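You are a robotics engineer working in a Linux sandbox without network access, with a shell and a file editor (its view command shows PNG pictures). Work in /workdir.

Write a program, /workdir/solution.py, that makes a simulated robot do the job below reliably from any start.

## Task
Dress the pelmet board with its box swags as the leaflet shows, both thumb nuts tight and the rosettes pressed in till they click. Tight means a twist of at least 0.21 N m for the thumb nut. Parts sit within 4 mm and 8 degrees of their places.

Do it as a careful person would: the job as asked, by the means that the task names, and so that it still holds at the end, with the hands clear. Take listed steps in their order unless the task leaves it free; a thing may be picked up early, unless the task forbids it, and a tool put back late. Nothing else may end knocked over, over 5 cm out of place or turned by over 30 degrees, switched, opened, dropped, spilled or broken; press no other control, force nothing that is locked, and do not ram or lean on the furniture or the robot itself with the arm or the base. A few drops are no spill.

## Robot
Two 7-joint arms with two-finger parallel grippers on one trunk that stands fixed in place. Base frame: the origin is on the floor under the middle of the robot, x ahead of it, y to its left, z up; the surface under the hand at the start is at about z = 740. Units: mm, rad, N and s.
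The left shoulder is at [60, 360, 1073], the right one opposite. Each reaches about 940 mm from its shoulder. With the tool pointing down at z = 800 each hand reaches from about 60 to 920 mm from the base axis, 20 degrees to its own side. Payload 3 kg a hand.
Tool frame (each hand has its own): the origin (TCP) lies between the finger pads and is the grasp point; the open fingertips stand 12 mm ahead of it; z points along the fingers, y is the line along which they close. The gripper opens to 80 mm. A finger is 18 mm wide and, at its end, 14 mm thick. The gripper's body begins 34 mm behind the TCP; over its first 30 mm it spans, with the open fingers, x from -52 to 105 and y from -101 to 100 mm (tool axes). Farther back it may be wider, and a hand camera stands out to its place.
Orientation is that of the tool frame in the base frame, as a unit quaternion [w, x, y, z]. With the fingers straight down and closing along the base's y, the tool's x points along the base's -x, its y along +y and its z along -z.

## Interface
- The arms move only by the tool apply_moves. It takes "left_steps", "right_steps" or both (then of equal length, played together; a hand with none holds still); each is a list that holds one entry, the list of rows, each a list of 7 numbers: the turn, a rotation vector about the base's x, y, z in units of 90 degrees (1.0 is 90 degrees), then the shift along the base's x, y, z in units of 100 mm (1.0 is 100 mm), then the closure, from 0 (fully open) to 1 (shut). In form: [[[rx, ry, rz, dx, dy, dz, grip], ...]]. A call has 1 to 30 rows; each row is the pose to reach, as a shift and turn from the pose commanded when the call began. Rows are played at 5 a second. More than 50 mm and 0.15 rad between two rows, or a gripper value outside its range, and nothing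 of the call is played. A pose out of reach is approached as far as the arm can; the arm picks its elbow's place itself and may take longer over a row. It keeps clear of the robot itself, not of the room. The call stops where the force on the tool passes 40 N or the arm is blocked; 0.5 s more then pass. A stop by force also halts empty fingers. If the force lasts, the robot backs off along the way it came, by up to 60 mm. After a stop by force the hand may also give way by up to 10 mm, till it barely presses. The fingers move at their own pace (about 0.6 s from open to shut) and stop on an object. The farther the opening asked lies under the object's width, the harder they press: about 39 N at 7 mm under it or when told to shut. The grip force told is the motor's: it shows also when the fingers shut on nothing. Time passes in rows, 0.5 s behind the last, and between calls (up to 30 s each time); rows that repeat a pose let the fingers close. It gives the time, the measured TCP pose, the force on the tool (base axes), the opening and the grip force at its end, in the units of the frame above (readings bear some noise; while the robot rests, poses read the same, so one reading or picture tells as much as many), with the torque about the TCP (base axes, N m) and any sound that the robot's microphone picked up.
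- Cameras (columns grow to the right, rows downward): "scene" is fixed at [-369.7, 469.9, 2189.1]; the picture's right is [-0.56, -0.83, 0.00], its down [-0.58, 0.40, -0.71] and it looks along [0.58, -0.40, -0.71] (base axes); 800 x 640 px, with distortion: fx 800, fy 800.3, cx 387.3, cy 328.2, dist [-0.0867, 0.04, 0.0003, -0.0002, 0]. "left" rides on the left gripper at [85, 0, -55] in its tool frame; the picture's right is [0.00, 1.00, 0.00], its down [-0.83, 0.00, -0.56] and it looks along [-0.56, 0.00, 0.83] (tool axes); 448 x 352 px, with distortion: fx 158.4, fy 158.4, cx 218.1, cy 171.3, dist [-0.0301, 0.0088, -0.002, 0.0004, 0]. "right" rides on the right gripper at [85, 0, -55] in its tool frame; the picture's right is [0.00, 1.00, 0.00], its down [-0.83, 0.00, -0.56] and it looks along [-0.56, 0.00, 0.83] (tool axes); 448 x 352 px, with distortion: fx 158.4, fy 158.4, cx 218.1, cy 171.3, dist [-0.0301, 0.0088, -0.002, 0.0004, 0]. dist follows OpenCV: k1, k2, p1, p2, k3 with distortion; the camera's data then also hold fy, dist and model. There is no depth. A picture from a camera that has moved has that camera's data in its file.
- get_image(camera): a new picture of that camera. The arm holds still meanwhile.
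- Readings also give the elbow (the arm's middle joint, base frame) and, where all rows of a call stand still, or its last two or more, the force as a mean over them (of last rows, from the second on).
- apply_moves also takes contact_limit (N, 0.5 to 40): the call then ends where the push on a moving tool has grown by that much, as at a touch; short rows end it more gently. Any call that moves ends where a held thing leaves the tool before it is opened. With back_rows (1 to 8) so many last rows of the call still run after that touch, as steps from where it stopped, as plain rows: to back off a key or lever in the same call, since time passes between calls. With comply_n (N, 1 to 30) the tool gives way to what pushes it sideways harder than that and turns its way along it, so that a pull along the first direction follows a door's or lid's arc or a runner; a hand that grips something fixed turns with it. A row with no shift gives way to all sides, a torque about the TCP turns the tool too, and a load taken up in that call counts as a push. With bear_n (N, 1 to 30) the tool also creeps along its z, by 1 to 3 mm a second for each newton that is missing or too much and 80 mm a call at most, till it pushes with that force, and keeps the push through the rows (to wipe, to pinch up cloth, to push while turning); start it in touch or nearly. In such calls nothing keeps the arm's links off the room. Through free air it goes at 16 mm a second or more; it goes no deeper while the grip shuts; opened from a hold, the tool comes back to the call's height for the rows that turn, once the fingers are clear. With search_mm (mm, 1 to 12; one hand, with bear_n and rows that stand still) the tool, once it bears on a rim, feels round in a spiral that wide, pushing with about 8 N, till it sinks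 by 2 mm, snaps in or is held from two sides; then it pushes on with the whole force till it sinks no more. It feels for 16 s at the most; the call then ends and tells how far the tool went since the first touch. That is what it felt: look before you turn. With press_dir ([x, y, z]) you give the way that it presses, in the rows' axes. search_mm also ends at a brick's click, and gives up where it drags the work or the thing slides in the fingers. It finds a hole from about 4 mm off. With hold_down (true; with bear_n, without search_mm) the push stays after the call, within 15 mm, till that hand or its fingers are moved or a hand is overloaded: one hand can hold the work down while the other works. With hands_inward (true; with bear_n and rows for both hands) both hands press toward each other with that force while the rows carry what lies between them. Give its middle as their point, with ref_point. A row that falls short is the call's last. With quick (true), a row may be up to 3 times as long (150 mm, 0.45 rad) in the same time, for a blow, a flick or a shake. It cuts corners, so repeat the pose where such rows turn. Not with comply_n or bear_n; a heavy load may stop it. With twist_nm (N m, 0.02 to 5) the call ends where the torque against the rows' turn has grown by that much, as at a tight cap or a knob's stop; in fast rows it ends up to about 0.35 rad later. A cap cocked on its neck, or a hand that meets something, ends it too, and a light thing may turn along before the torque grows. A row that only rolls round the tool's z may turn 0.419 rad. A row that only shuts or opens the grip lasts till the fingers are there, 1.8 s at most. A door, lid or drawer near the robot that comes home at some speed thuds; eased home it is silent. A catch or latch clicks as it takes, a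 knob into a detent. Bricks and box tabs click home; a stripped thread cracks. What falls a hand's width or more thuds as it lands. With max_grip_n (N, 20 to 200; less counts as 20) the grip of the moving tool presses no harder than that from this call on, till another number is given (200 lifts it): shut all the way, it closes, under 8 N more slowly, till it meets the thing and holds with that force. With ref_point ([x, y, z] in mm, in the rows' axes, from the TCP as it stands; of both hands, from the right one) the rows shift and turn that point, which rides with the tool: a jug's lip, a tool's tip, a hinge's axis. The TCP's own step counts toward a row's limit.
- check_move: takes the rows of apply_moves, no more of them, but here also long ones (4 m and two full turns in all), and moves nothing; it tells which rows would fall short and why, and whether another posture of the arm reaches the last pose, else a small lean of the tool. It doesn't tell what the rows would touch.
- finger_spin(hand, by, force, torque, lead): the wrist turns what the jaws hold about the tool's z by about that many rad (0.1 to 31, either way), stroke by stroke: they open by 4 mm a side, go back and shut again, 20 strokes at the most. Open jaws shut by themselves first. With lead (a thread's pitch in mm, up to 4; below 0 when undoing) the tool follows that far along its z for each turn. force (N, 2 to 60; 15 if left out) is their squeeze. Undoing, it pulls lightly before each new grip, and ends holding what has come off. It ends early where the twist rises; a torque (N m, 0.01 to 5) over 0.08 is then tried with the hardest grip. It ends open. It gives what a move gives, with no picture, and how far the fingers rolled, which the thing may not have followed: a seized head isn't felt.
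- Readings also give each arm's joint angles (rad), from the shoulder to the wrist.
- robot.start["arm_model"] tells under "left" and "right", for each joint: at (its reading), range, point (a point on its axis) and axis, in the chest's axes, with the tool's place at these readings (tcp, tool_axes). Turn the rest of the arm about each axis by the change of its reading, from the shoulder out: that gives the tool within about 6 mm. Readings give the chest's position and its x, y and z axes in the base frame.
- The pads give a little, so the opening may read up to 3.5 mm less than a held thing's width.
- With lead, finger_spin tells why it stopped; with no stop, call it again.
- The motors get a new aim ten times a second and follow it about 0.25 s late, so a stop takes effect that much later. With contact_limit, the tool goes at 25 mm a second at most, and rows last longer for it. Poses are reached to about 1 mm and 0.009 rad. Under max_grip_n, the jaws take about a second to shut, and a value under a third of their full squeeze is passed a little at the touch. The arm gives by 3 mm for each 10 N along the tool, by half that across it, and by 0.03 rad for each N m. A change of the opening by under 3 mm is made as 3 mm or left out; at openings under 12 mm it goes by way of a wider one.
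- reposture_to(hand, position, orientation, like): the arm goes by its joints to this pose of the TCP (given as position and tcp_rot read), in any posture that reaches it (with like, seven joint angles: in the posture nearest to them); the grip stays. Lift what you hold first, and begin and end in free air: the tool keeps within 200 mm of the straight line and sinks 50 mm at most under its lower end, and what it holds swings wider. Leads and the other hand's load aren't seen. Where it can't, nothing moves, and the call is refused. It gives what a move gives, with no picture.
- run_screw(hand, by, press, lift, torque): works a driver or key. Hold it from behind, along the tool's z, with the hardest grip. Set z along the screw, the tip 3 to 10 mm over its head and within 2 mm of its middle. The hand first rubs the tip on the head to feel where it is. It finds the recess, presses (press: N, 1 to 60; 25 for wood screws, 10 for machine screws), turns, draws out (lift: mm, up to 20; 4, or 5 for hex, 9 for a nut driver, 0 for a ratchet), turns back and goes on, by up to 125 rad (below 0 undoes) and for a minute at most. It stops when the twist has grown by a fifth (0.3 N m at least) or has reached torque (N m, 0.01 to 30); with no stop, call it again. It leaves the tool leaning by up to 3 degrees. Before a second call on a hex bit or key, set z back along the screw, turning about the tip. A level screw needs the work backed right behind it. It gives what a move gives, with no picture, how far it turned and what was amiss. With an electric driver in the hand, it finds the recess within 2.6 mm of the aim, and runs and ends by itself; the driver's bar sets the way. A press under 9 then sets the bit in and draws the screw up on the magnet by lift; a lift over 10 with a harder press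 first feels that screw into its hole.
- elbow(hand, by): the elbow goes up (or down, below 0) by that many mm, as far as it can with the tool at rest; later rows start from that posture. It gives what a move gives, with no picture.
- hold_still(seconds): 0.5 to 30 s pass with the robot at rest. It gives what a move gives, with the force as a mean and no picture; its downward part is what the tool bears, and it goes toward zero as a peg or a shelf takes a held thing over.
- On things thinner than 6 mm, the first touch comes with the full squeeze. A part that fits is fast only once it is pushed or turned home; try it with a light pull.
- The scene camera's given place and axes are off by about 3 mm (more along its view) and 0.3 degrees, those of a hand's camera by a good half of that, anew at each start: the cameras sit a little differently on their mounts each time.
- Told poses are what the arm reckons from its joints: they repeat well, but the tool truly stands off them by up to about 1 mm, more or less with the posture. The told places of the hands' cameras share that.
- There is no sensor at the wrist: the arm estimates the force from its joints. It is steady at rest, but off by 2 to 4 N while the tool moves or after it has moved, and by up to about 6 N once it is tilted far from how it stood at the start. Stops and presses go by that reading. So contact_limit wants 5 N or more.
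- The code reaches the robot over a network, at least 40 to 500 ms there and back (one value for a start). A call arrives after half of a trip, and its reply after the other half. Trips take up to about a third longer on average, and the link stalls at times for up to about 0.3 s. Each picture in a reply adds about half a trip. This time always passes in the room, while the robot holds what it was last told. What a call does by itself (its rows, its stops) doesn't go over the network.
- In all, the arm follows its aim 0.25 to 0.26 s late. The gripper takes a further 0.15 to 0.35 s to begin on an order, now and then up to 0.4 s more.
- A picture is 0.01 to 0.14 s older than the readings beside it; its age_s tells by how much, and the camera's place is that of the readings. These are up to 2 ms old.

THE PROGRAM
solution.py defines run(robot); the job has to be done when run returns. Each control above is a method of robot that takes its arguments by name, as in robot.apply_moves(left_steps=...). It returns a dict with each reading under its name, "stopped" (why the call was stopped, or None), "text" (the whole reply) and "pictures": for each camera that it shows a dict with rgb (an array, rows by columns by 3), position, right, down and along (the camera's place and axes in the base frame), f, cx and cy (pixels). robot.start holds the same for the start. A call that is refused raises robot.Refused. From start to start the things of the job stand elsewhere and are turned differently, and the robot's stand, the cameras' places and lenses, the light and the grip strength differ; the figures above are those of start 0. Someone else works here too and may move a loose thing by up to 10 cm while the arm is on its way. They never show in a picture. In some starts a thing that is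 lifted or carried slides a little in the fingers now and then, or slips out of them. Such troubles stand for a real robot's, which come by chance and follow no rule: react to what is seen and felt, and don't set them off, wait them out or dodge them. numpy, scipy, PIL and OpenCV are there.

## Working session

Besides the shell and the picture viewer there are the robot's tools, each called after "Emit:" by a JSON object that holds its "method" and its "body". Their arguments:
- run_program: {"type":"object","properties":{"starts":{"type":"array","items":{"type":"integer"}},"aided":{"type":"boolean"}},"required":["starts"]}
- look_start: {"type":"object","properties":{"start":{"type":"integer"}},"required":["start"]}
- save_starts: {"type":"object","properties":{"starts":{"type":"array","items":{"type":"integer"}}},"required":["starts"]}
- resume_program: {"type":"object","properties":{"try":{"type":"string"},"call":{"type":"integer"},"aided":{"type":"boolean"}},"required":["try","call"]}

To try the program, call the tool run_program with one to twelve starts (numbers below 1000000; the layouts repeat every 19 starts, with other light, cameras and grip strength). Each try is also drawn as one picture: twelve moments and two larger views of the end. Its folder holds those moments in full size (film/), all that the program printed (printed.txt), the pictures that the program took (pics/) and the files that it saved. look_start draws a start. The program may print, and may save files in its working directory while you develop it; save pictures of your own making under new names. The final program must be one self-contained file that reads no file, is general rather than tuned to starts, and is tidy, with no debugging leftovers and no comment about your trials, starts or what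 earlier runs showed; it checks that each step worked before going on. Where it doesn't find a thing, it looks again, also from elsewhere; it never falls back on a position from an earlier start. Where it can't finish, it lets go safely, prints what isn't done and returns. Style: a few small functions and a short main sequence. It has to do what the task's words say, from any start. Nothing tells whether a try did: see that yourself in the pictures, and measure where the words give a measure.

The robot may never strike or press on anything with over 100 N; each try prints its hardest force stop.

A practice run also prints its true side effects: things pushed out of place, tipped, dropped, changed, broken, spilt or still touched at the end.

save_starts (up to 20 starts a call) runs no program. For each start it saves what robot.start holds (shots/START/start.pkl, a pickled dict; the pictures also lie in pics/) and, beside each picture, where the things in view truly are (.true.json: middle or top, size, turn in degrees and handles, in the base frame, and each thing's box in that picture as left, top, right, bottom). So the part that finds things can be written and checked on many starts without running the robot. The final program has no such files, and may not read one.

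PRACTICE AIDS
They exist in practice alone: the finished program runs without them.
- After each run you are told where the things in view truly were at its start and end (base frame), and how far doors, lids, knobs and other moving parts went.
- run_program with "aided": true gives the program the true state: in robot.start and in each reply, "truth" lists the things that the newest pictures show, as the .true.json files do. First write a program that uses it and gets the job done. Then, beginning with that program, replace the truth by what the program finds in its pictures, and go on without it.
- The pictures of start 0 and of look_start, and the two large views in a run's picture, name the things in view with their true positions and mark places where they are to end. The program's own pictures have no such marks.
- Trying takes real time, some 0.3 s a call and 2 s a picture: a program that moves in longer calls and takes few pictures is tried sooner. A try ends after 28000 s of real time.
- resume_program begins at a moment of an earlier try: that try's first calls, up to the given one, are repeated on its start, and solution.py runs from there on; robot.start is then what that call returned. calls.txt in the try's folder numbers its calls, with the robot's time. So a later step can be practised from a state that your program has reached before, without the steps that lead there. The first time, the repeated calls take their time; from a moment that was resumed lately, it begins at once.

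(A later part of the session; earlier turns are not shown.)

```bash
cd /workdir && cat src/p4.py src/p5.py
```

```text
# ---------------------------------------------------------------- the bench

TRIES = 4
TABLE_LOOKOUTS = (-130, 0), (-130, 110), (-130, -110), (-60, 0)

Grip = namedtuple('Grip', 'arm tool width')    # tool: its pose in the frame of the part


def rack_lookouts(*sides):
    return [(x, side * y) for x, y in ((-60, 400), (-130, 330), (-40, 520)) for side in sides]


class Bench:
    """Both arms, what is known of the things on the bench, and the search for stored parts."""

    def __init__(self, robot):
        self.sounds = []
        self.arms = [Arm(robot, name, self.sounds) for name in ('right', 'left')]
        self.board, self.racks, self.placed = None, [], []

    def local(self, T):
        return (inv(self.board) @ T)[:3, 3]

    def clicked(self):
        return any('snap' in sound for sound in self.sounds)

    def other(self, arm):
        return self.arms[arm is self.arms[0]]

    def obstacles(self, parts=()):
        """The solids of the bench, of the parts in place and of further parts, each a kind and a pose."""
        return [carry(self.board, solid) for solid in FIXTURES] + self.racks + bodies([*self.placed, *parts])

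    def for_both(self, tool, width=0):
        return [Grip(arm, tool, width) for arm in self.arms]

    def choose(self, grips, *places):
        """The first of the nearer arm's grips that reaches all places easily. The other arm makes way."""
        def effort(grip):
            return (max(EASY_REACH, *(grip.arm.stretch(T @ grip.tool) for T in places)),
                    max(norm(T[:3, 3] - grip.arm.shoulder) for T in places))

        grip = min(grips, key=effort)
        self.other(grip.arm).park()
        return grip

    def look_from(self, place):
        arm = self.choose(self.for_both(DOWN), place).arm
        arm.open()
        arm.travel(place @ DOWN)
        return arm.look()

    def first_views(self):
        yield from [arm.view() for arm in self.arms]
        for yaw in (0, -45, 45, -90, 90):
            yield self.look_from(pose(yaw=yaw) @ pose(520, 0, SAFE_Z + 140))

    def find_board(self):
        """Finds the long red strip from afar, then the row of pegs behind it."""
        level = pose(z=LEDGE_Z + STRIP.rest)
        for view in self.first_views():
            strip = search(view, STRIP.shape[:1], level, (-200, 900), (-900, 900), np.arange(-90, 90, 3), cell=5)[0]
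            if strip.shares[0] < 0.7:
                continue
            near = raised(strip.pose, LEDGE_Z - strip.pose[2, 3])
            if near[:2, 0] @ near[:2, 3] < 0:
                near = near @ pose(-26, yaw=180)
            for x in (30, -30):
                view = self.look_from(near @ pose(x, 0, 130))
                pegs = search(view, peg_shape(PEG_YS), near, (-40, 260), (-160, 160), np.arange(-30, 31))[0]
                if pegs.shares.mean() > 0.7:
                    self.board = pegs.pose
                    return
        raise Trouble('the board is not to be seen')

    def look_out(self, x, y):
        return self.look_from(self.board @ pose(x, y, 150 if abs(y) > 250 else 110))

    def spot(self, kind, view, y):
        """Poses of the stored parts of a kind that a view from that far along the board shows."""
        area = ((-260, -25), (y - 300, y + 300)) if abs(y) < 250 else ((-300, 150), np.sign(y) * np.r_[250, 700])
        yaws = [0] if kind is NUT else np.arange(-40, 41, 2 if kind is STRIP else 5)
        fits = search(view, kind.shape, raised(self.board, kind.rest), *area, yaws)
        found = [part.pose for part in fits if is_a(kind, view, part)][:1 if kind is STRIP else 2]
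        self.racks += [carry(part, solid) for part in found for solid in kind.rack]
        return found

    def find(self, kind, lookouts, count=1):
        """Poses of the stored parts of a kind; looks from one place after another till it sees enough."""
        found = []
        for x, y in lookouts:
            found = max(self.spot(kind, self.look_out(x, y), y), found, key=len)
            if len(found) >= count:
                break
        if not found:
            raise Lost(f'no {kind.name} is to be seen')
        return found[:count]


def bodies(parts):
    return [carry(T, solid) for kind, T in parts for solid in kind.body]


def is_a(kind, view, part):
    """Whether a fit is good, and better than one of the part that looks much the same."""
    rival = {'tail': BELL, 'bell': TAILS[1]}.get(kind.name)
    if rival and fit(view, rival.shape, part.pose, LYING).shares[0] > part.shares[0]:
        return False
    return part.shares[0] > 0.5 and (kind is STRIP or part.shares[1:].mean() > 0.55)


def home_in(arm, kind, part, stand):
    """Looks at a part from close by (stand: the tool's pose in its frame) till it is seen to lie still."""
    arm.travel(part @ stand)
    for _ in range(TRIES):
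        view = arm.look()
        close = fit(view, kind.shape, part, LYING)
        if not is_a(kind, view, close):
            break
        if distance(close.pose, part) < 4:
            return close.pose
        part = close.pose
        arm.creep(part @ stand)
    raise Lost(f'the {kind.name} is not where it was')


def check_placed(arm, kind, seat):
    """Rises from a part that it has let go, and sees whether that sits in its place."""
    arm.move(raised(arm.tool, 45), stride=15)
    placed = fit(arm.look(), kind.shape, seat, SEATED)
    if placed.shares[:3].mean() < 0.45 or distance(placed.pose, seat) > 3:
        raise Trouble(f'the {kind.name} does not sit in its place')


# ---------------------------------------------------------------- a part in the hand

SLIDES = (0, 0, 0), (0, 0, 6), (0, 0, -6), (5, 0, 0), (-5, 0, 0), (0, 5, 0), (0, 0, 12), (0, 0, -12)


class Load:
    """Grips a part from close by. It then knows how that lies in the fingers, and the way it has come."""

    def __init__(self, kind, part, grip, touch=False):
        self.kind, self.origin, self.route, self.grip = kind, part, [], grip
        self.arm, self.held = grip.arm, inv(grip.tool)
        self.arm.open(grip.width + PLAY)
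        self.arm.creep(raised(self.goal(part), 6 * touch))
        if touch:
            self.arm.sink(12, force=5)
        self.held[::2, 3] = (inv(self.arm.tool) @ part)[::2, 3]
        self.arm.open(0)
        self.arm.load = self
        if not self.in_fingers():
            self.release()
            self.arm.move(self.arm.tool @ pose(z=-WAY_IN), stride=15)
            raise Trouble(f'the fingers missed the {kind.name}')

    def in_fingers(self):
        return max(self.grip.width - 8, 4) < self.arm.opening < self.grip.width + 8

    def goal(self, place):
        """The tool's pose that brings the part to a place."""
        return place @ inv(self.held)

    def carry(self, *places):
        """Takes the part along a route, the first leg slowly."""
        for place in places:
            self.arm.move(self.goal(place), stride=35 if self.route else 5)
            self.route.append(place)

    def swing(self, place):
        """Turns the part over in free air, from where there is no straight way back."""
        self.arm.swing(self.goal(place))
        self.origin, self.route = None, [place]

    def release(self):
        self.arm.load = None
        self.arm.open(self.grip.width + 9)

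    def set_down(self, place):
        self.arm.move(raised(self.goal(place), 16), stride=10, contact_limit=10)
        self.arm.sink(20)
        self.release()
        self.arm.move(self.arm.tool @ pose(z=-30), stride=15)

    def put_back(self, board):
        """Takes the part back the way it came, or else lays it on the bare table beside the racks."""
        if not self.in_fingers():
            return self.release()
        for place in reversed(self.route):
            self.arm.move(self.goal(place), stride=25)
        if self.origin is not None:
            return self.set_down(self.origin)
        over = board @ pose(-110, 540 * self.arm.side, 280) @ DOWN
        self.arm.swing(over)
        with suppress(Trouble):
            self.arm.creep(raised(over, TABLE_Z - 250))
        self.release()

    def measure(self, view):
        """Sees how the part lies in the fingers now. A hint of a slide is trusted less than the grip."""
        tool, fits = self.arm.tool, []
        shape = rosette_shape(min(self.arm.opening / 12.2, 1)) if self.kind is ROSETTE else self.kind.shape
        shape = [outline._replace(points=carry(self.held, outline.points)) for outline in shape]
        for x, z, pitch in SLIDES if self.in_fingers() else ():
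            fits.append(fit(view, shape, tool @ pose(x, 0, z, pitch=pitch), HELD))
            best = max(fits, key=lambda found: found.shares.sum())
            if best.shares[0] > 0.4 and best.shares[0] + best.shares[1:].max() > 1.3:
                slide = norm(carry(best.pose, shape[0].points) - carry(tool, shape[0].points), axis=1).max()
                if slide < 2.5 and self.kind is not STRIP:
                    best = fit(view, shape, tool, FIRM)
                self.held = inv(tool) @ best.pose @ self.held
                return
        raise Trouble(f'the {self.kind.name} is no longer as it was gripped')

    def height_over(self, seat, span):
        """Of the higher one of two points a span to either side of the origin."""
        return carry(inv(seat) @ self.arm.tool @ self.held, box([0], (-span, span)))[:, 2].max()

    def put_on(self, locate, engage, span=0):
        """Measures part and seat from the route's end and lowers the part, which engages that far over its seat."""
        arm = self.arm
        for _ in range(TRIES):
            view = arm.look()
            self.measure(view)
            seat = locate(view)
            arm.move(raised(self.goal(seat), engage + 8), stride=10, contact_limit=10)
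            arm.move(raised(self.goal(seat), engage + 3), stride=3)
            arm.settle(raised(self.goal(seat), engage + 3), 4 + 1.5 * span)
            if self.lower(seat, engage, span):
                return seat
            arm.move(raised(self.goal(seat), engage + 12), stride=5)
            arm.move(self.goal(self.route[-1]), stride=15)
        raise Trouble(f'the {self.kind.name} does not go on')

    def lower(self, seat, engage, span):
        """Lowers the part, feeling round for the way where it rests on a rim. Returns whether it went on."""
        level = engage - 7 if self.kind is STRIP else -3
        self.arm.sink(self.height_over(seat, 0) - level, force=11)
        if self.kind is not STRIP and self.height_over(seat, 0) > 3.5:
            self.arm.bear(8, search_mm=3)
        if span:
            self.measure(self.arm.look())
        return self.height_over(seat, span) < max(level, 0) + 3.5


# ---------------------------------------------------------------- fallen parts

SWING_Z = SAFE_Z + 150    # parts are turned over at this height


def sight(view, kind, parts):
    """A view with its clues to a part, given the other parts that are known."""
    colour = kind.shape[0].colour
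    return view, clues(view, colour, bodies(part for part in parts if part[0].shape[0].colour == colour))


def find_fallen(bench, kind, side):
    """Looks along the whole bench for a part that may lie any way. Returns its pose, the sights and all other parts."""
    views, parts = [], list(bench.placed)
    for y in (400, 110, -110, -400):
        views.append(bench.look_out(-130 if abs(y) < 250 else -60, y))
        stored = (STRIP, NUT) if abs(y) < 250 else (SWAG, BELL, TAILS[np.sign(y)], ROSETTE)
        parts += [(other, T) for other in stored if other is not kind or side * y < 0
                  for T in bench.spot(other, views[-1], y)]
    sights = [sight(view, kind, parts) for view in views]
    spots = carry(bench.board, box(range(-240, 120, 10), range(-620, 620, 10), np.arange(TABLE_Z, 50, 10)))
    part, _ = match(sights, kind, guesses(sights, kind, spots), bench.obstacles(parts))
    x, y, _ = bench.local(part @ pose(*middle(kind)))
    for stand in [pose(min(x, -120), y, 50)] + [pose(min(x, -50), y + 30 * side, 110, yaw=-60 * side) for side in SIDES]:
        with suppress(Trouble):
            sights.append(sight(bench.look_from(bench.board @ stand), kind, parts))
    part, quality = match(sights, kind, np.r_[[part], guesses(sights, kind, spots)], bench.obstacles(parts))
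    if quality < 0.25:
        raise Trouble(f'the {kind.name} is not to be found on the bench')
    return part, sights, parts


def recheck(kind, part, sights):
    """The pose of a part that should lie as expected; the last sight is from close by."""
    found, _ = match(sights, kind, np.array([part] * 5), spread=5)
    if tally(*sights[-1], kind, found[None])[0, 0] <= 0:
        raise Trouble(f'the {kind.name} is not where it was')
    return found


def way_in(part, route, grip):
    """Where the tool goes, from high up to just before the grip."""
    return [route[2] @ grip.tool] + [T @ grip.tool @ pose(z=-WAY_IN) for T in (route[1], part)]


def way_out(bench, kind, part, grip, obstacles):
    """A route that draws a part out of its corner and lifts it clear of everything; or None."""
    tool = part @ grip.tool
    outs = np.array([(0, 0, 10), (-25, 0, 10), (-50, 0, 0), (-50, 0, 25), (-90, 0, 15), (-45, 45, 10), (-45, -45, 10)])
    for back, out in product((20, 8), outs @ bench.board[:3, :3].T):
        first = pose(*-back * tool[:3, 2]) @ part
        route = [first, pose(*out) @ first, pose(*out[:2], SWING_Z - tool[2, 3]) @ first]
        way = np.array([pose(*out * share) @ first for share in (0, 0.3, 0.6)] + [raised(route[1], z) for z in range(0, 250, 25)])
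        if clearance(kind.body, way, obstacles).min() > -5 and clearance(hand(grip.width), way @ grip.tool, obstacles).min() > 1:
            return route if grip.arm.reaches(*way_in(part, route, grip), tool) else None


def meeting(*grips):
    """A pose of the part at which both arms reach their grips, coming down from either side; or None."""
    right, left = [grip.tool for grip in sorted(grips, key=lambda grip: grip.arm.side)]
    half = np.arccos(np.clip(left[:3, 2] @ right[:3, 2], -1, 1)) / 2
    ways = [(0, -side * np.sin(half), -np.cos(half)) for side in SIDES]
    for pitch in (-20, -45, 5) if 0.4 < half < 1.4 else ():
        turn = twist(np.r_[0, 0, 0, Rotation.align_vectors(ways, [left[:3, 2], right[:3, 2]])[0].as_rotvec(degrees=True)])
        place = pose(610, 0, SWING_Z, pitch=pitch) @ turn @ pose(*-(left[:3, 3] + right[:3, 3]) / 2)
        if all(grip.arm.reaches(place @ grip.tool @ pose(z=-130), place @ grip.tool) for grip in grips):
            return place


def plan(bench, kind, part, goals, obstacles):
    """Grips that lead to one of the goal grips, by turns of either arm, and the way out for the first of them."""
    def room(beside):
        return clearance(hand(widths), tools, [carry(beside.tool, solid) for solid in hand(beside.width)])

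    def best(arm, merits, count):
        return [Grip(arm, tools[i], widths[i]) for i in np.argsort(-merits)[:count] if merits[i] > 0]

    def chains(margin):
        yield from ([goal] for goal in goals if clearance(hand(goal.width), (part @ goal.tool)[None], obstacles) > 1)
        picks = (free > margin) * (upright > 0.3) * (free.clip(0, 10) + 10 * upright + 6 * firm)
        for goal in goals:
            yield from ([pick, goal] for pick in best(bench.other(goal.arm), picks * (room(goal) > 6), 12))
        for goal in goals:
            for pick in best(goal.arm, picks, 12):
                between = (np.minimum(room(goal), room(pick)) - 6) * firm * (widths + 20)
                yield from ([pick, grip, goal] for grip in best(bench.other(goal.arm), between, 6))

    tools, widths, firm = any_grips(kind)
    free, upright = clearance(hand(widths), part @ tools, obstacles), -(part @ tools)[:, 2, 2]
    for margin in (5, 1):
        for chain in chains(margin):
            if chain[0].arm.reaches(part @ chain[0].tool) and all(meeting(*pair) is not None for pair in zip(chain, chain[1:])):
                if route := way_out(bench, kind, part, chain[0], obstacles):
                    return chain, route
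    raise Trouble(f'the {kind.name} lies out of reach')


def hand_over(load, grip, parts):
    """Passes a part to the other hand."""
    place, giver = meeting(load.grip, grip), load.arm
    load.swing(place)
    grip.arm.open()
    grip.arm.swing(place @ grip.tool @ pose(z=-130))
    try:
        views = [giver.look(), grip.arm.look()]
        grip.arm.move(place @ grip.tool @ pose(z=-WAY_IN), stride=15)
        views.append(grip.arm.look())
        for view in views[1:]:
            view.in_front += views[0].in_front
        place = recheck(load.kind, place, [sight(view, load.kind, parts) for view in views])
        taken = Load(load.kind, place, grip)
        taken.origin = None
        load.release()
    finally:
        idle = grip.arm if giver.load else giver
        idle.open()
        idle.move(idle.tool @ pose(z=-130), stride=15)
        idle.park()
    return taken


def retrieve(bench, kind, goals, place):
    """Takes up a fallen part, passes it from hand to hand till one of the goal grips has it, and brings it to a place."""
    part, sights, parts = find_fallen(bench, kind, np.sign(round(bench.local(place)[1])))
    goals = [goal for goal in goals if goal.arm.stretch(place @ goal.tool) < EASY_REACH] or [bench.choose(goals, place)]
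    (pick, *further), route = plan(bench, kind, part, goals, bench.obstacles(parts))
    arm = pick.arm
    bench.other(arm).park()
    arm.open()
    arm.rise()
    way = way_in(part, route, pick)
    arm.swing(way[0])
    try:
        for goal in way[1:]:
            arm.move(goal, stride=15, contact_limit=15)
        load = Load(kind, recheck(kind, part, sights + [sight(arm.look(), kind, parts)]), pick)
    except Trouble:
        for goal in reversed(way):
            arm.move(goal, stride=15)
        raise
    load.carry(*route)
    for grip in further:
        load = hand_over(load, grip, parts)
    load.swing(raised(place, SWING_Z - place[2, 3]))
    load.carry(place)
    return load
```

```bash
cd /workdir && cat src/p6.py; cat dev/log.py dev/drop.py dev/x24.py dev/rl.sh dev/sub.py; ls dev runs | head -150
```

```text
# ---------------------------------------------------------------- the steps

FRONT_X = -125        # the strip is gripped with its holes this far before the pegs
NUT_ROW_X = -195      # nuts that lie in its way wait this far before the pegs
THREAD_LEAD, THREAD_RUN = 1.25, 7.3
NUT_GRIP, NUT_WIDTH = pose(z=2.3) @ DOWN, 29
TIGHT = 0.4           # N m


def plate_grips(bench, kind):
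    """Across the plate's depth, beside the stud that stands behind a swag; or leaning, for a long reach."""
    plate = kind.shape[0].points
    centre, (depth, length, _) = plate[:, 0].mean(), np.ptp(plate, axis=0)
    aside = 24 if kind is SWAG else 0
    grips = [Grip(arm, pose(centre, aside * arm.side, 5, yaw=-90 * arm.side) @ DOWN, depth) for arm in bench.arms]
    if kind is BELL:
        grips += bench.for_both(pose(centre + 4, 0, 6, yaw=180, pitch=-25) @ DOWN, length)
    return grips


def unrack(bench, kind, lookouts, seat):
    """Takes a swag, tail or bell off its rack and along the front of the board, no higher than it has to go."""
    part, = bench.find(kind, lookouts)
    grip = bench.choose(plate_grips(bench, kind), part, seat)
    part = home_in(grip.arm, kind, part, raised(grip.tool, 45))
    load, side = Load(kind, part, grip), np.sign(bench.local(part)[1])
    if kind is SWAG:
        route = [part @ pose(-6, 0, 25), part @ pose(-6, -190 * side, 25)]
    elif kind is BELL:
        route = [part @ pose(-80, 0, 25), seat @ pose(-70, 0, 10)]
    else:
        route = [part @ pose(-42, 0, 25), part @ pose(-80, -20 * side, 25, yaw=-25 * side), seat @ pose(-70, 0, 10, yaw=-25 * side)]
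    load.carry(raised(part, 22), *route)
    return load


def hang(bench, kind, y, lookouts):
    """Hangs a swag, tail or bell on the two pegs around y."""
    def locate(view):
        pegs = fit(view, peg_shape([peg for peg in PEG_YS if abs(peg - y) < 40]), bench.board, FIXED)
        return (pegs.pose if pegs.shares.max() > 0.6 else bench.board) @ pose(0, y, PLATE_SEAT)

    seat = bench.board @ pose(0, y, PLATE_SEAT)
    before = seat @ pose(-42, 0, 26)
    try:
        load = unrack(bench, kind, lookouts, seat)
        load.carry(before)
    except Lost:
        load = retrieve(bench, kind, plate_grips(bench, kind), before)
    seat = load.put_on(locate, engage=11, span=18)
    load.release()
    check_placed(load.arm, kind, seat)
    bench.placed.append((kind, seat))


def grip_nut(bench, nut, place, near):
    """Grips a nut, turned so that the hand keeps clear of the bench and of the parts near it."""
    grip = bench.choose(bench.for_both(NUT_GRIP, NUT_WIDTH), nut, place)
    turns = np.array([pose(yaw=yaw) for yaw in sorted(range(-90, 91, 15), key=abs)])
    for looked in (False, True):
        nuts = bench.board @ pose(*bench.local(nut)) @ turns
        free = clearance(hand(NUT_WIDTH), nuts @ NUT_GRIP, bench.obstacles(near)[1:]).clip(0, 8)
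        if free.max() < 2:
            raise Lost('the thumb nut lies in a corner')
        nut = nuts[free.argmax()]
        if not looked:
            nut = home_in(grip.arm, NUT, nut, raised(NUT_GRIP, 45))
    return Load(NUT, nut, grip)


def clear_nuts(bench, strip):
    """Moves the nuts out of the way of the strip, and of the hand that draws and grips it."""
    strip_y = bench.local(strip)[1]
    for _ in range(TRIES):
        nuts = bench.find(NUT, TABLE_LOOKOUTS, 2)
        blocking = [nut for nut in nuts if bench.local(nut)[0] < bench.local(strip)[0]
                    and (bench.local(nut)[0] > NUT_ROW_X + 12 or abs(bench.local(nut)[1] - strip_y) < 100)]
        if not blocking:
            return
        others = [nut for nut in nuts if nut is not blocking[0]]
        places = [bench.board @ pose(NUT_ROW_X, strip_y + y, NUT.rest) for y in (125, -125, 190, -190)]
        place = min(places, key=lambda T: distance(T, blocking[0]) + 1000 * any(distance(T, nut) < 60 for nut in others))
        load = grip_nut(bench, blocking[0], place, [(STRIP, strip)] + [(NUT, nut) for nut in others])
        load.carry(raised(load.origin, 22), raised(place, 22))
        load.set_down(place)
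    raise Trouble('the nuts stay in the way of the strip')


def draw_forward(bench, strip):
    """Hooks the open fingers behind the strip and draws it along its battens."""
    arm, hook, _ = bench.choose(bench.for_both(pose(13, 0, 9.4, pitch=-35) @ DOWN), strip)
    if bench.placed and clearance(hand(80), (strip @ pose(9, 0, 12) @ hook)[None], bodies(bench.placed)) < 2:
        raise Lost('the strip lies under the drapes')
    arm.open()
    strip = home_in(arm, STRIP, strip, pose(-50, 0, 65) @ DOWN)
    arm.move(strip @ pose(-25, 0, 20) @ hook, stride=20)
    arm.creep(strip @ pose(3, 0, 12) @ hook)
    arm.creep(strip @ pose(9) @ hook)
    end = bench.board @ pose(FRONT_X, bench.local(strip)[1], STRIP.rest)
    try:
        arm.move(end @ pose(5) @ hook, stride=4, contact_limit=20)
    finally:
        arm.move(arm.tool @ inv(hook) @ pose(3, 0, 20) @ hook, stride=10)
        arm.move(end @ pose(5, 0, 50) @ DOWN)


def free_strip(bench):
    """Brings the strip so far from the board that the hand can grip it under the hung parts."""
    for _ in range(TRIES):
        strip, = bench.find(STRIP, TABLE_LOOKOUTS)
        clear_nuts(bench, strip)
        if bench.local(strip)[0] < FRONT_X + 3 and abs(heading(inv(bench.board) @ strip)) < 2.5:
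            return strip
        draw_forward(bench, strip)
    raise Trouble('the strip does not come forward')


def strip_grip(bench):
    """Across the strip, off its middle so that the hand passes beside the bell."""
    grips = [Grip(arm, pose(-13, 60 * arm.side, 3.4, yaw=-90 * arm.side) @ DOWN, 52) for arm in bench.arms]
    return bench.choose(grips, bench.board @ pose(STUD_X, 0, STRIP_SEAT))


def survey(bench):
    """Finds the board, and measures it as the hand that will lay the strip on its studs sees it."""
    bench.find_board()
    arm, tool, _ = strip_grip(bench)
    arm.travel(bench.board @ pose(-10, 0, 70) @ tool)
    pegs = fit(arm.look(), peg_shape(PEG_YS), bench.board, FIXED[:5] + (0.5,))
    if np.sum(pegs.shares > 0.7) < 4:
        raise Trouble('the pegs are not to be seen')
    bench.board = pegs.pose


def lay_strip(bench):
    """Threads the strip onto both studs, aiming a little to either side after a miss, and lets it down."""
    seat = bench.board @ pose(STUD_X, 0, STRIP_SEAT)
    aims, before = (seat @ pose(y=y) for y in (0, -1, 1, 0)), seat @ pose(-20, 0, 42)
    try:
        strip, grip = free_strip(bench), strip_grip(bench)
        strip = home_in(grip.arm, STRIP, strip, pose(-12, 0, 40) @ grip.tool)
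        load = Load(STRIP, strip, grip)
        load.carry(raised(strip, 22), strip @ pose(-8, 0, 35), seat @ pose(-160, 0, 42), before)
    except Lost:
        load = retrieve(bench, STRIP, [strip_grip(bench)], before)
    load.put_on(lambda view: next(aims), engage=26, span=STUD_Y)
    load.arm.sink(load.height_over(seat, 0) + 1, force=11)
    load.release()
    check_placed(load.arm, STRIP, seat)
    bench.placed.append((STRIP, seat))


def see_strip(bench, view):
    """The pose of the strip on its studs."""
    strip = fit(view, strip_shape(stud=13.5), bench.board @ pose(STUD_X, 0, STRIP_SEAT), FIXED[:5] + (0.3,))
    if strip.shares[0] < 0.4:
        raise Trouble('the strip is not to be seen on the board')
    return strip.pose


def set_nut(bench, side):
    """Slips a nut over the plain end of a stud."""
    start = pose(0, side * STUD_Y, NUT_SEAT + THREAD_RUN)
    seat = bench.board @ pose(STUD_X, 0, STRIP_SEAT) @ start
    try:
        nut, = bench.find(NUT, TABLE_LOOKOUTS)
        load = grip_nut(bench, nut, seat, [])
        foot = bench.board @ pose(-115, bench.local(nut)[1].clip(-STUD_Y, STUD_Y), NUT.rest + 22)
        load.carry(raised(load.origin, 22), foot, raised(foot, seat[2, 3] + 28 - foot[2, 3]), raised(seat, 28))
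    except Lost:
        load = retrieve(bench, NUT, bench.for_both(NUT_GRIP, NUT_WIDTH), raised(seat, 28))
    seat = load.put_on(lambda view: see_strip(bench, view) @ start, engage=6)
    load.release()
    check_placed(load.arm, NUT, seat)
    bench.placed.append((NUT, raised(seat, -THREAD_RUN)))


def tighten(bench, side):
    """Spins the nut down its stud, stroke by stroke, till the wrist feels it tight."""
    seat = bench.board @ pose(STUD_X, side * STUD_Y, STRIP_SEAT + NUT_SEAT)
    arm = bench.choose(bench.for_both(NUT_GRIP), seat).arm
    arm.open(46)
    arm.travel(raised(seat @ NUT_GRIP, 50))
    view = arm.look()
    nut = max((fit(view, NUT.shape, raised(seat, height), SEATED) for height in (0, THREAD_RUN)),
              key=lambda found: found.shares.mean())
    if not is_a(NUT, view, nut):
        raise Trouble('the thumb nut is not on its stud')
    axis = bench.board @ pose(*bench.local(nut.pose)) @ NUT_GRIP
    arm.creep(axis)
    for _ in range(6):
        stopped = arm.call('finger_spin', hand=arm.name, by=31, lead=THREAD_LEAD, torque=TIGHT, force=15)
        arm.closure = 1 - arm.opening / 80
        if stopped:
            break
        arm.move(raised(axis, arm.tool[2, 3] - axis[2, 3]))
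    check_placed(arm, NUT, seat)
    if 'torque' not in str(stopped):
        raise Trouble('the thumb nut does not get tight')


def set_rosette(bench, side):
    """Takes a rosette by its arm and sets its peg into a square hole of the strip."""
    socket = pose(SOCKET_X, side * SOCKET_Y, ROSETTE_SEAT)
    seat = bench.board @ pose(STUD_X, 0, STRIP_SEAT) @ socket
    before = seat @ pose(-10, -30 * side, 40)
    grips = [grip for lean in (0, -6) for grip in bench.for_both(pose(1.8, 0, -2.8, pitch=lean) @ pose(z=12) @ DOWN, 12)]
    try:
        part, = bench.find(ROSETTE, rack_lookouts(-1, 1))
        grip = bench.choose(grips, part, seat)
        load = Load(ROSETTE, home_in(grip.arm, ROSETTE, part, raised(grip.tool, 50)), grip, touch=True)
        load.carry(raised(part, 22), raised(part, before[2, 3] - part[2, 3]), before)
    except Lost:
        load = retrieve(bench, ROSETTE, grips, before)
    bench.sounds.clear()
    seat = load.put_on(lambda view: see_strip(bench, view) @ socket, engage=10)
    load.release()
    check_placed(load.arm, ROSETTE, seat)
    bench.placed.append((ROSETTE, seat))


def press_rosette(bench, side):
    """Presses on the rosette's arm with the shut fingertips, ever harder, till it clicks."""
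    if bench.clicked():
        return
    seat = bench.board @ pose(STUD_X + SOCKET_X, side * SOCKET_Y, STRIP_SEAT + ROSETTE_SEAT)
    arm, tips, _ = bench.choose(bench.for_both(pose(z=12) @ DOWN), seat)
    arm.travel(raised(seat @ tips, 30))
    arm.open(0)
    arm.creep(raised(seat @ tips, 7))
    arm.sink(10, force=5)
    for force in (12, 18, 27):
        if not bench.clicked():
            arm.bear(force)
    check_placed(arm, ROSETTE, seat)
    if not bench.clicked():
        raise Trouble('the rosette does not click in')


def attempt(step, bench, *arguments):
    """Does a step. Where that goes wrong, it puts down what is held and begins anew."""
    for tries_left in reversed(range(TRIES + 2)):
        try:
            return step(bench, *arguments)
        except Trouble as trouble:
            print(f'{trouble}; {tries_left} more tries')
            for arm in bench.arms:
                if arm.load:
                    with suppress(Trouble):
                        arm.load.put_back(bench.board)
            if not tries_left:
                raise


STEPS = [('finding the board', survey),
         ('drawing the strip forward', free_strip),
         ('the left swag', hang, SWAG, SWAG_Y, rack_lookouts(1)),
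         ('the right swag', hang, SWAG, -SWAG_Y, rack_lookouts(-1)),
         ('the bell', hang, BELL, 0, rack_lookouts(1, -1)),
         ('the left tail', hang, TAILS[1], TAIL_Y, rack_lookouts(1)),
         ('the right tail', hang, TAILS[-1], -TAIL_Y, rack_lookouts(-1)),
         ('the cover strip', lay_strip),
         ('the right thumb nut', set_nut, -1),
         ('tightening it', tighten, -1),
         ('the left thumb nut', set_nut, 1),
         ('tightening it', tighten, 1),
         ('the left rosette', set_rosette, 1),
         ('pressing it in', press_rosette, 1),
         ('the right rosette', set_rosette, -1),
         ('pressing it in', press_rosette, -1)]


def run(robot):
    bench = Bench(robot)
    for number, (_, step, *arguments) in enumerate(STEPS):
        try:
            attempt(step, bench, *arguments)
        except (Trouble, robot.Refused) as trouble:
            print(f'Gave up: {trouble}. Not done:', ', '.join(name for name, *_ in STEPS[number:]))
            break
    for arm in bench.arms:
        with suppress(Trouble, robot.Refused):
            arm.park()


# ================= development logging (not part of the final program) =================
import pickle, sys
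np.set_printoptions(suppress=True, precision=2, linewidth=200)
_LOG = open('log.txt', 'w', buffering=1)
_print = print
def _log(*a): _print(*a, file=_LOG)
_S = {'n': 0, 'bench': None, 'calls': 0, 'truth': {}}
def _six(T): return np.r_[T[:3, 3], Rotation.from_matrix(T[:3, :3]).as_rotvec(degrees=True)]
def _loc(T):
    b = _S['bench']
    return _six(T if b is None or b.board is None else inv(b.board) @ T)
_call, _view, _fit, _attempt, _binit, _search = Arm.call, Arm.view, fit, attempt, Bench.__init__, search
def _Bench(self, robot):
    _binit(self, robot); _S['bench'] = self; _truth(self.arms[0], robot.start)
Bench.__init__ = _Bench
def call(self, control, **a):
    r = _call(self, control, **a); _S['calls'] += 1
    l = self.reply; who = sys._getframe(2).f_code.co_name
    q = l[self.name + '_joint angles']
    if q[3] > 3.0: _log(f"      q c{_S['calls']} {who}", np.array(q), _loc(self.tool)[:3])
    if r or l.get('heard') or control == 'finger_spin' or who in ('sink', 'open', 'bear'):
        _log(f"  c{_S['calls']} t{l['clock']:.0f} {self.name[0]} {who}/{control[:6]}", _loc(self.tool @ DOWN), 'F', l[self.name + '_force'], 'o', self.opening, l.get('heard') or '', (r or '').replace('the force on the tool changed by as much as was asked', 'touch').replace('stopped in ', '').split(';')[0][:110], l.get('fingers rolled') or '')
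    return r
def _truth(self, l):
    for t in l.get('truth', []):
        old = _S['truth'].setdefault(t['name'], [])
        c = np.r_[t['centre'], t['yaw'], t['tilt']]
        if not any(norm(o[:3] - c[:3]) < 1.5 and abs(o[4] - c[4]) < 1.5 for o in old):
            old.append(c)
            if _S['calls'] > 1: _log('      TRUTH', t['name'], c, 'tool', self.tool[:3, 3])
Arm.call = call
def look(self):
    l = self.robot.get_image(camera=self.name); _S['calls'] += 1
    self.picture = l['pictures'][self.name]; old = self.tool
    self.tool = camera_pose(self.picture) @ self.mount
    if distance(old, self.tool) > 1.2: _log('      drift', _six(inv(old) @ self.tool))
    self.truth = l.get('truth'); _truth(self, l)
    return self.view()
Arm.look = look
def view(self):
    v = _view(self); _S['n'] += 1; v.n = _S['n']
    pickle.dump(dict(pic=self.picture, tool=self.tool, err=self.eye_error(), hand=self.name, opening=self.opening, board=_S['bench'].board, truth=getattr(self, 'truth', None)), open(f'v{v.n:03d}.pkl', 'wb'))
    return v
Arm.view = view
def fit(view, shape, guess, slack):
    f = _fit(view, shape, guess, slack); who = sys._getframe(1).f_code.co_name
    if who == '<listcomp>': who = 'measure'
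    if who == '<genexpr>': who = 'onstud'
    if slack is FIRM: who = 'firm'
    if who not in ('search', 'view', 'is_a', 'firm'):
        _log(f"  c{_S['calls']} v{view.n} {who}", 'at', _loc(f.pose) if who not in ('measure', 'firm') else '', 'moved', _six(inv(guess) @ f.pose), f.shares)
        _S.setdefault('fits', []).append((view.n, who, [tuple(o) for o in shape], guess, slack, f.pose)); pickle.dump(_S['fits'], open('fits.pkl', 'wb'))
    return f
def search(view, shape, *a, **k):
    r = _search(view, shape, *a, **k)
    if sys._getframe(2).f_code.co_name != '<listcomp>': _log(f"  c{_S['calls']} v{view.n} search", ' | '.join(f'{_loc(f.pose)[[0, 1, 5]].round(1)} {f.shares.round(1)}' for f in r[:3]))
    return r
def attempt(step, bench, *a):
    _log('==', step.__name__, [getattr(x, 'name', x) for x in a[:2]], 'call', _S['calls'])
    r = _attempt(step, bench, *a)
    if step is survey: _log('   board', _six(bench.board), 'eye', [arm.eye_error() for arm in bench.arms])
    return r
def print(*a): _log('!!', *a); _print(f"c{_S['calls']}", *a)
_measure = Load.measure
def measure(self, view):
    _S.setdefault('held', []).append((view.n, self.kind.name, self.arm.name, self.held.copy(), self.arm.opening)); pickle.dump(_S['held'], open('held.pkl', 'wb'))
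    return _measure(self, view)
Load.measure = measure
import time
_find_fallen, _plan, _recheck, _match, _sight = find_fallen, plan, recheck, match, sight
def _desc(kind, T):
    L = inv(_S['bench'].board) @ T
    return f"centre {carry(L, middle(kind))[0].round(0)} up {L[2, :3].round(2)}"
def _true(kind, T):
    c = carry(T, middle(kind))[0]; ts = [t for arm in _S['bench'].arms for t in getattr(arm, 'truth', None) or [] if kind.name in t['name']]
    if not ts: return ''
    t = min(ts, key=lambda t: norm(t['centre'] - c))
    return f"TRUE {carry(inv(_S['bench'].board), t['centre'])[0].round(0)} tilt {t['tilt']} vs {np.degrees(np.arccos(T[2, 2])):.0f}"
def sight(view, kind, parts):
    _S['parts'] = [(k.name, k.body, T) for k, T in parts]; return _sight(view, kind, parts)
def match(sights, kind, poses, *a, **k):
    t = time.process_time(); T, q = _match(sights, kind, poses, *a, **k)
    _log(f"  c{_S['calls']} match v{[v.n for v, _ in sights]} q {q:.2f}", _desc(kind, T), _true(kind, T), ('moved %s' % _six(inv(poses[0]) @ T).round(1)) if len(poses) < 9 else '', f'{time.process_time() - t:.0f}s')
    _S.setdefault('matches', []).append(([v.n for v, _ in sights], kind.name, kind.body, kind.lining, T, poses[0], [np.int8(c[0] * 100) for _, c in sights], _S.get('parts'), [v.in_front for v, _ in sights])); pickle.dump(_S['matches'], open('matches.pkl', 'wb'))
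    return T, q
def plan(bench, kind, part, goals, obstacles):
    t = time.process_time()
    _S.setdefault('plans', []).append((kind.name, kind.body, part, [(g.arm.name, g.tool, g.width) for g in goals], obstacles, bench.board, {k: bench.arms[0].robot.start[k] for k in bench.arms[0].robot.start if k != 'truth'})); pickle.dump(_S['plans'], open('plans.pkl', 'wb'))
    chain, route = _plan(bench, kind, part, goals, obstacles)
    _log('   PLAN', [(g.arm.name[0], g.tool[:3, 3].round(0).tolist(), g.tool[:3, 2].round(1).tolist(), round(g.width)) for g in chain], 'down', (part @ chain[0].tool)[:3, 2].round(2), 'out', (_S['bench'].local(route[1]) - _S['bench'].local(part)).round(0), f'{time.process_time() - t:.0f}s')
    return chain, route


# ================= drop injector (experiments only) =================
import zlib
_D = {'plan': {}, 'rng': None}
_LEN = {'swag': 380, 'bell': 530, 'tail': 250, 'cover strip': 370, 'thumb nut': 420, 'rosette': 420}
_move = Arm.move
def _drop_move(self, goal, stride=40, **options):
    load = self.load
    if load is None or sys._getframe(1).f_code.co_name != 'carry' or sys._getframe(2).f_code.co_name in ('retrieve', 'clear_nuts'): return _move(self, goal, stride, **options)
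    if not hasattr(load, 'left'):
        load.left = _D['rng'].uniform(0.12, 1) * _LEN[load.kind.name] if _D['plan'].pop(load.kind.name, 0) else 1e9
    d = distance(self.tool, goal)
    if d < load.left: load.left -= d; return _move(self, goal, stride, **options)
    shift, turn = gap(self.tool, goal); rows = int(max(d / 35, norm(turn) / 7)) + 1
    whole = np.r_[turn / 90, shift / 100]; at = int(load.left / d * rows); loose = 1 - min(load.grip.width + 14, 80) / 80
    path = [(whole * min(r, at + 2, rows) / rows).tolist() + [loose if r > at else 1.0] for r in range(1, at + 5)]
    self.call('apply_moves', **{self.name + '_steps': [path]})
    self.call('hold_still', seconds=1.5)
    _log('   DROP', load.kind.name, 'near', _loc(self.tool @ load.held)[:3].round(0), 'call', _S['calls'])
    self.closure = loose; self.open(0)
    raise Trouble('the held thing left the tool')
Arm.move = _drop_move
def _seed(robot): _D['rng'] = np.random.default_rng(zlib.crc32(np.asarray(robot.start['pictures']['right']['position']).tobytes()))
def _run(robot, steps, names):
    _seed(robot); bench = Bench(robot)
    for number in steps:
        _, step, *a = STEPS[number]
        name = a[0].name if step is hang else {lay_strip: 'cover strip', set_nut: 'thumb nut', set_rosette: 'rosette'}.get(step)
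        _D['plan'] = {name: 1} if name in names else {}
        try: attempt(step, bench, *a)
        except (Trouble, Enough) as t: _print('GAVE UP', number, t); break
    else: _print('ALL DONE')
_retrieve = retrieve
class Enough(Exception): pass
def retrieve(bench, kind, *a):
    _D['n'] = _D.get('n', 0) + 1 if _D.get('kind') is kind else 1
    _D['kind'] = kind
    if _D['n'] > 3: raise Enough('enough')
    return _retrieve(bench, kind, *a)

def run(robot): _run(robot, range(7), ('bell', 'tail'))
#!/bin/sh
# recovery lines of a run
for d in /workdir/runs/$1*; do echo "--- $(basename $d)"; grep -E "DROP|match|PLAN|!!|row [0-9]" $d/log.txt | grep -v "sink/" | sed -E 's/match v\[[0-9, ]*, ([0-9]+)\]/m v\1/; s/ +/ /g; s/\.0([],])/\1/g; s/\[ /[/g; s/\. / /g' | cut -c1-${2:-170}; done
def sub(f,a,b):
    f='/workdir/'+f; s=open(f).read(); assert s.count(a)==1,(f,a,s.count(a)); open(f,'w').write(s.replace(a,b))
def between(f,a,b,new):
    f='/workdir/'+f; s=open(f).read(); assert s.count(a)==1,(f,a,s.count(a)); i=s.index(a); k=s.index(b,i) if b else len(s); open(f,'w').write(s[:i]+new+s[k:])
dev:
b2.py
base.py
bias.py
build.sh
cal_body.py
drop.py
e1.py
e10.py
e11.py
e12.py
e13.py
e14.py
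e15.py
e16.py
e17.py
e18.py
e2.py
e20.py
e3.py
e4.py
e5.py
e6.py
e7.py
e8.py
e9.py
ft.py
ft1.py
geo.py
log.py
m1.py
m2.py
m3.py
m4.py
mkset.py
mont.py
mv.py
ortho.py
pt.py
rl.sh
set1.pkl
show.py
sub.py
t1.py
t2.py
t3.py
t4.py
t5.py
t6.py
t7.py
t_ros.py
vt.py
vt_old.py
x1.py
x2.py
x20.py
x21.py
x22.py
x23.py
x24.py

runs:
002_start15
003_start0
004_start0
005_start0
006_start0
007_start9
008_start9
009_start9
010_start9
011_start9
012_start9
013_start9
014_start9
015_start9
016_start9
017_start9
018_start9
019_start9
020_start9
021_start9
022_start9
023_start9
024_start9
025_start9
026_start9
029_start0
029_start1
029_start10
029_start12
029_start2
029_start3
029_start4
029_start5
029_start6
029_start7
029_start8
029_start9
030_start0
030_start15
031_start0
031_start15
032_start15
033_start0
033_start1
033_start2
034_start1
035_start0
036_start3
036_start4
036_start5
036_start6
036_start7
036_start8
037_start10
037_start11
037_start12
037_start13
037_start14
037_start15
037_start16
037_start9
038_start11
038_start12
038_start15
039_start110
039_start112
039_start113
039_start114
039_start115
039_start116
039_start117
039_start118
039_start119
039_start120
039_start121
039_start129
040_start0
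040_start1
040_start13
040_start2
040_start3
040_start5
040_start6
040_start9
041_start9
042_start0
042_start1
042_start2
```

```bash
cd /workdir && ls runs/048_start0 | head -20; ls runs/048_start0 | wc -l; sed -n '355,366p' runs/048_start0/calls.txt | cut -c1-400; echo; sed -n '274,282p' runs/048_start5/calls.txt | cut -c1-400; echo; sed -n '172,181p' runs/048_start6/calls.txt | cut -c1-400; echo; sed -n '293,301p' runs/048_start7/calls.txt | cut -c1-400
```

```text
calls.txt
film
film.png
fits.pkl
held.pkl
log.txt
matches.pkl
pics
plans.pkl
printed.txt
solution.py
v001.pkl
v002.pkl
v003.pkl
v004.pkl
v005.pkl
v006.pkl
v007.pkl
v008.pkl
v009.pkl
118
355 767.0 s get_image
356 773.2 s apply_moves
357 775.3 s apply_moves
358 778.0 s apply_moves
359 779.6 s apply_moves
360 782.2 s apply_moves
361 785.8 s reposture_to
362 787.1 s apply_moves
363 792.7 s apply_moves
364 794.1 s apply_moves
365 799.3 s reposture_to
366 800.5 s apply_moves

274 695.1 s apply_moves
275 696.8 s apply_moves
276 699.6 s apply_moves
277 703.4 s reposture_to
278 704.8 s apply_moves
279 708.9 s apply_moves
280 715.1 s apply_moves
281 720.6 s apply_moves
282 726.1 s apply_moves

172 354.7 s apply_moves
173 356.8 s apply_moves
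174 358.9 s apply_moves
175 360.6 s apply_moves
176 361.7 s apply_moves
177 363.6 s apply_moves
178 369.4 s apply_moves
179 370.9 s apply_moves
180 373.0 s apply_moves
181 373.2 s get_image

293 629.2 s apply_moves
294 630.8 s apply_moves
295 632.9 s apply_moves
296 635.6 s apply_moves
297 638.4 s reposture_to
298 639.7 s apply_moves
299 644.0 s apply_moves
300 648.4 s reposture_to
301 654.5 s apply_moves
```

```bash
cd /workdir && for s in 0:363 5:279 6:178 7:299; do d=${s%%:*}; c=${s##*:}; echo "--- $d"; grep -n -B8 -A3 "cannot reach" runs/048_start$d/log.txt | cut -c1-200 | head -16; done
```

```text
--- 0
183-  c344 t745 r open/apply_ [-131.34 -253.8   -76.26   10.01   -4.08   29.53] F [0.9, -1.8, 2.3] o 30.4   
184-  c346 t749 r open/apply_ [-129.53 -244.97 -118.96   11.08   -0.95   31.33] F [1.4, -0.7, 2.4] o 12.1   
185-      drift [ 0.7   0.59  0.98  0.15 -0.03 -0.01]
186-      TRUTH pleated tail [ 562.    7. 1190.  -26.  115.] tool [ 642.79  -20.52 1181.7 ]
187-  c355 match v[81, 82, 83] q 0.66 centre [-173.  152.  267.] up [ 0.2  -0.88 -0.42] TRUE [-176.  158.  266.] tilt 115 vs 115 moved [  4.5  -4.4   2.    0.3  -0.9 -17.5] 3s
188-  c357 t775 l open/apply_ [-160.87  167.09  263.72  -15.99 -115.88 -100.03] F [2.9, 0.4, 5.1] o 54.2   
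189-  c358 t778 r open/apply_ [-98.21 128.55 252.5   52.58  77.27 -95.88] F [-1.5, -0.5, 0.7] o 21.1   
190-  c359 t780 r open/apply_ [-98.21 128.55 252.5   52.58  77.27 -95.88] F [-1.5, -0.6, 0.7] o 80.0   
191:!! the left hand cannot reach; 4 more tries
192-  c364 t794 l open/apply_ [-143.77  174.69  251.33  -28.13   91.06  116.49] F [-0.9, -3.6, -1.1] o 70.6 thud  
193-      TRUTH pleated tail [ 629. -100.  788.  130.  103.] tool [ 678.55 -550.19 1074.07]
194-      TRUTH cover strip [ 607. -175.  756.  -87.    0.] tool [ 678.55 -550.19 1074.07]
--- 5
139-  c259 t662 l open/apply_ [-100.24  276.41 -113.1    -0.02   -4.24   -5.53] F [1.9, 0.3, -0.1] o 62.0   
140-  c261 t667 l open/apply_ [ -97.43  275.4  -157.39   -0.14   -5.62   -5.65] F [-0.3, 0.0, -2.3] o 50.4   
141-      TRUTH fabric bell [ 619.   -5. 1160.    0.  145.] tool [ 618.42   14.56 1160.81]
142-  c270 match v[64, 65, 66] q 0.47 centre [-119.  146.  236.] up [-0.48 -0.33 -0.81] TRUE [-119.  146.  235.] tilt 145 vs 145 moved [-1.4  0.2  0.  -0.8 -0.5 -0.1] 3s
143-  c271 t688 r open/apply_ [-140.02   92.94  293.52   68.5    42.56  -62.39] F [-2.4, 4.5, 1.3] o 79.7   
144-  c273 t693 r open/apply_ [-134.77  137.07  282.99   68.08   44.47  -62.49] F [-7.3, 4.5, -0.8] o 63.3   
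145-  c274 t695 l open/apply_ [-119.72  164.92  236.68  -69.01   42.67   62.77] F [3.3, 3.8, 1.5] o 53.5   
146-  c275 t697 l open/apply_ [-119.62  164.92  236.58  -69.01   42.67   62.77] F [2.6, 3.8, 0.5] o 79.5   
147:!! the right hand cannot reach; 2 more tries
148-  c285 t739 r open/apply_ [-109.21 -540.28 -154.88   -0.03   -0.46   -0.03] F [0.8, -0.7, 1.9] o 69.3   
149-      TRUTH fabric bell [ 674. -690.  764.   91.   92.] tool [ 678.06  250.26 1075.05]
150-  c289 v67 search [  6.5 311.4  -0.4] [0.5 1.  1. ] | [-17.6 334.2  38.1] [0.2 0.6 0. ] | [-120.4  270.6    0.1] [0.5 0.  0.2]
--- 6
85-  c157 v35 search [  48.5 -476.7    0.1] [0.9 0.9 1. ] | [  48.2 -404.     0.5] [0.9 0.9 1. ] | [  28.  -407.1  -19.8] [0.5 0.  0.2]
86-  c157 match v[32, 33, 34, 35] q 0.76 centre [ -33.  244. -177.] up [-0.94  0.01  0.35] TRUE [ -34.  245. -177.] tilt 69 vs 70  8s
87-  c166 match v[32, 33, 34, 35, 36, 37, 38] q 0.79 centre [ -33.  244. -177.] up [-0.94  0.    0.35] TRUE [ -34.  245. -177.] tilt 69 vs 70  13s
88-   PLAN [('l', [-39.0, 0.0, -75.0], [1.0, 0.0, 0.0], 52), ('r', [-13.0, 0.0, 5.0], [0.0, 0.0, -1.0], 48)] down [ 0.34 -0.07 -0.94] out [-52. -44.  29.] 2s
89-  c170 match v[32, 33, 34, 35, 36, 37, 38, 39] q 0.82 centre [ -30.  244. -177.] up [-0.95 -0.01  0.31] TRUE [ -34.  245. -177.] tilt 69 vs 72 moved [ 3.  -0.2  2.1  0.2  2.4 -0.7] 4s
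90-  c171 t352 l open/apply_ [ -75.25  252.96 -118.62   -2.07  -20.44  -12.2 ] F [-1.1, -1.4, -0.9] o 69.8   
91-  c173 t357 l open/apply_ [ -54.44  248.67 -149.92   -2.53  -18.45  -12.65] F [-2.8, -1.4, 15.0] o 0.0   
92-  c174 t359 l open/apply_ [ -53.64  248.67 -150.52   -2.53  -18.45  -12.65] F [-1.5, -1.1, 0.6] o 61.4   
93:!! the left hand cannot reach; 4 more tries
94-  c179 t371 l open/apply_ [-112.11  206.54  278.58   -1.73  -20.55  -12.2 ] F [-1.7, -0.6, -1.7] o 80.0   
95-      TRUTH fabric bell [ 714.   90.  748. -103.   69.] tool [ 677.15  248.75 1074.47]
96-  c181 v40 search [  9.9 310.1  -0.3] [0.5 1.  1. ] | [-30.7 308.6 -20.4] [0.1 0.  0.8] | [-118.9  273.2    0.3] [0.4 0.  0. ]
--- 7
148-  c281 t602 r open/apply_ [-104.51  117.48  234.78   59.81  -13.85    2.6 ] F [-1.1, 0.7, -1.2] o 79.8   
149-      TRUTH pleated tail [ 607.   36. 1160.  140.   75.] tool [ 618.37   47.99 1184.21]
150-      drift [ 0.6   1.34 -0.62 -0.13 -0.23 -0.16]
151-  c290 match v[66, 67, 68] q 0.56 centre [-128.  188.  239.] up [-0.34 -0.91  0.23] TRUE [-131.  187.  236.] tilt 75 vs 77 moved [ 2.9  0.3  0.1 -0.4  1.7 -0.3] 3s
152-  c291 t624 r open/apply_ [-140.55   58.37  269.92   68.64   42.97  -62.68] F [-1.0, 0.3, -1.7] o 67.6   
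153-  c293 t629 r open/apply_ [-138.92  102.78  258.86   69.96   42.87  -63.72] F [-2.8, -0.2, -2.8] o 49.0   
154-  c294 t631 l open/apply_ [-119.35  198.76  260.75  -68.4    43.09   62.93] F [-1.7, -0.6, 2.4] o 19.0   
155-  c295 t633 l open/apply_ [-119.25  198.76  260.65  -68.4    43.09   62.93] F [-1.7, -0.5, 2.6] o 80.2   
156:!! the right hand cannot reach; 4 more tries
157-  c303 t664 r move/apply_ [-109.89 -541.08  -10.67    0.06    0.      0.07] F [0.8, 0.5, 0.0] o 49.0  row 18 (right hand): touch 
158-  c304 t666 r open/apply_ [-110.49 -540.28  -11.07    0.06    0.      0.07] F [1.4, -0.3, -0.7] o 59.3   
159-      TRUTH pleated tail [ 560. -665.  765.  -74.   90.] tool [ 677.77  248.22 1073.3 ]
```

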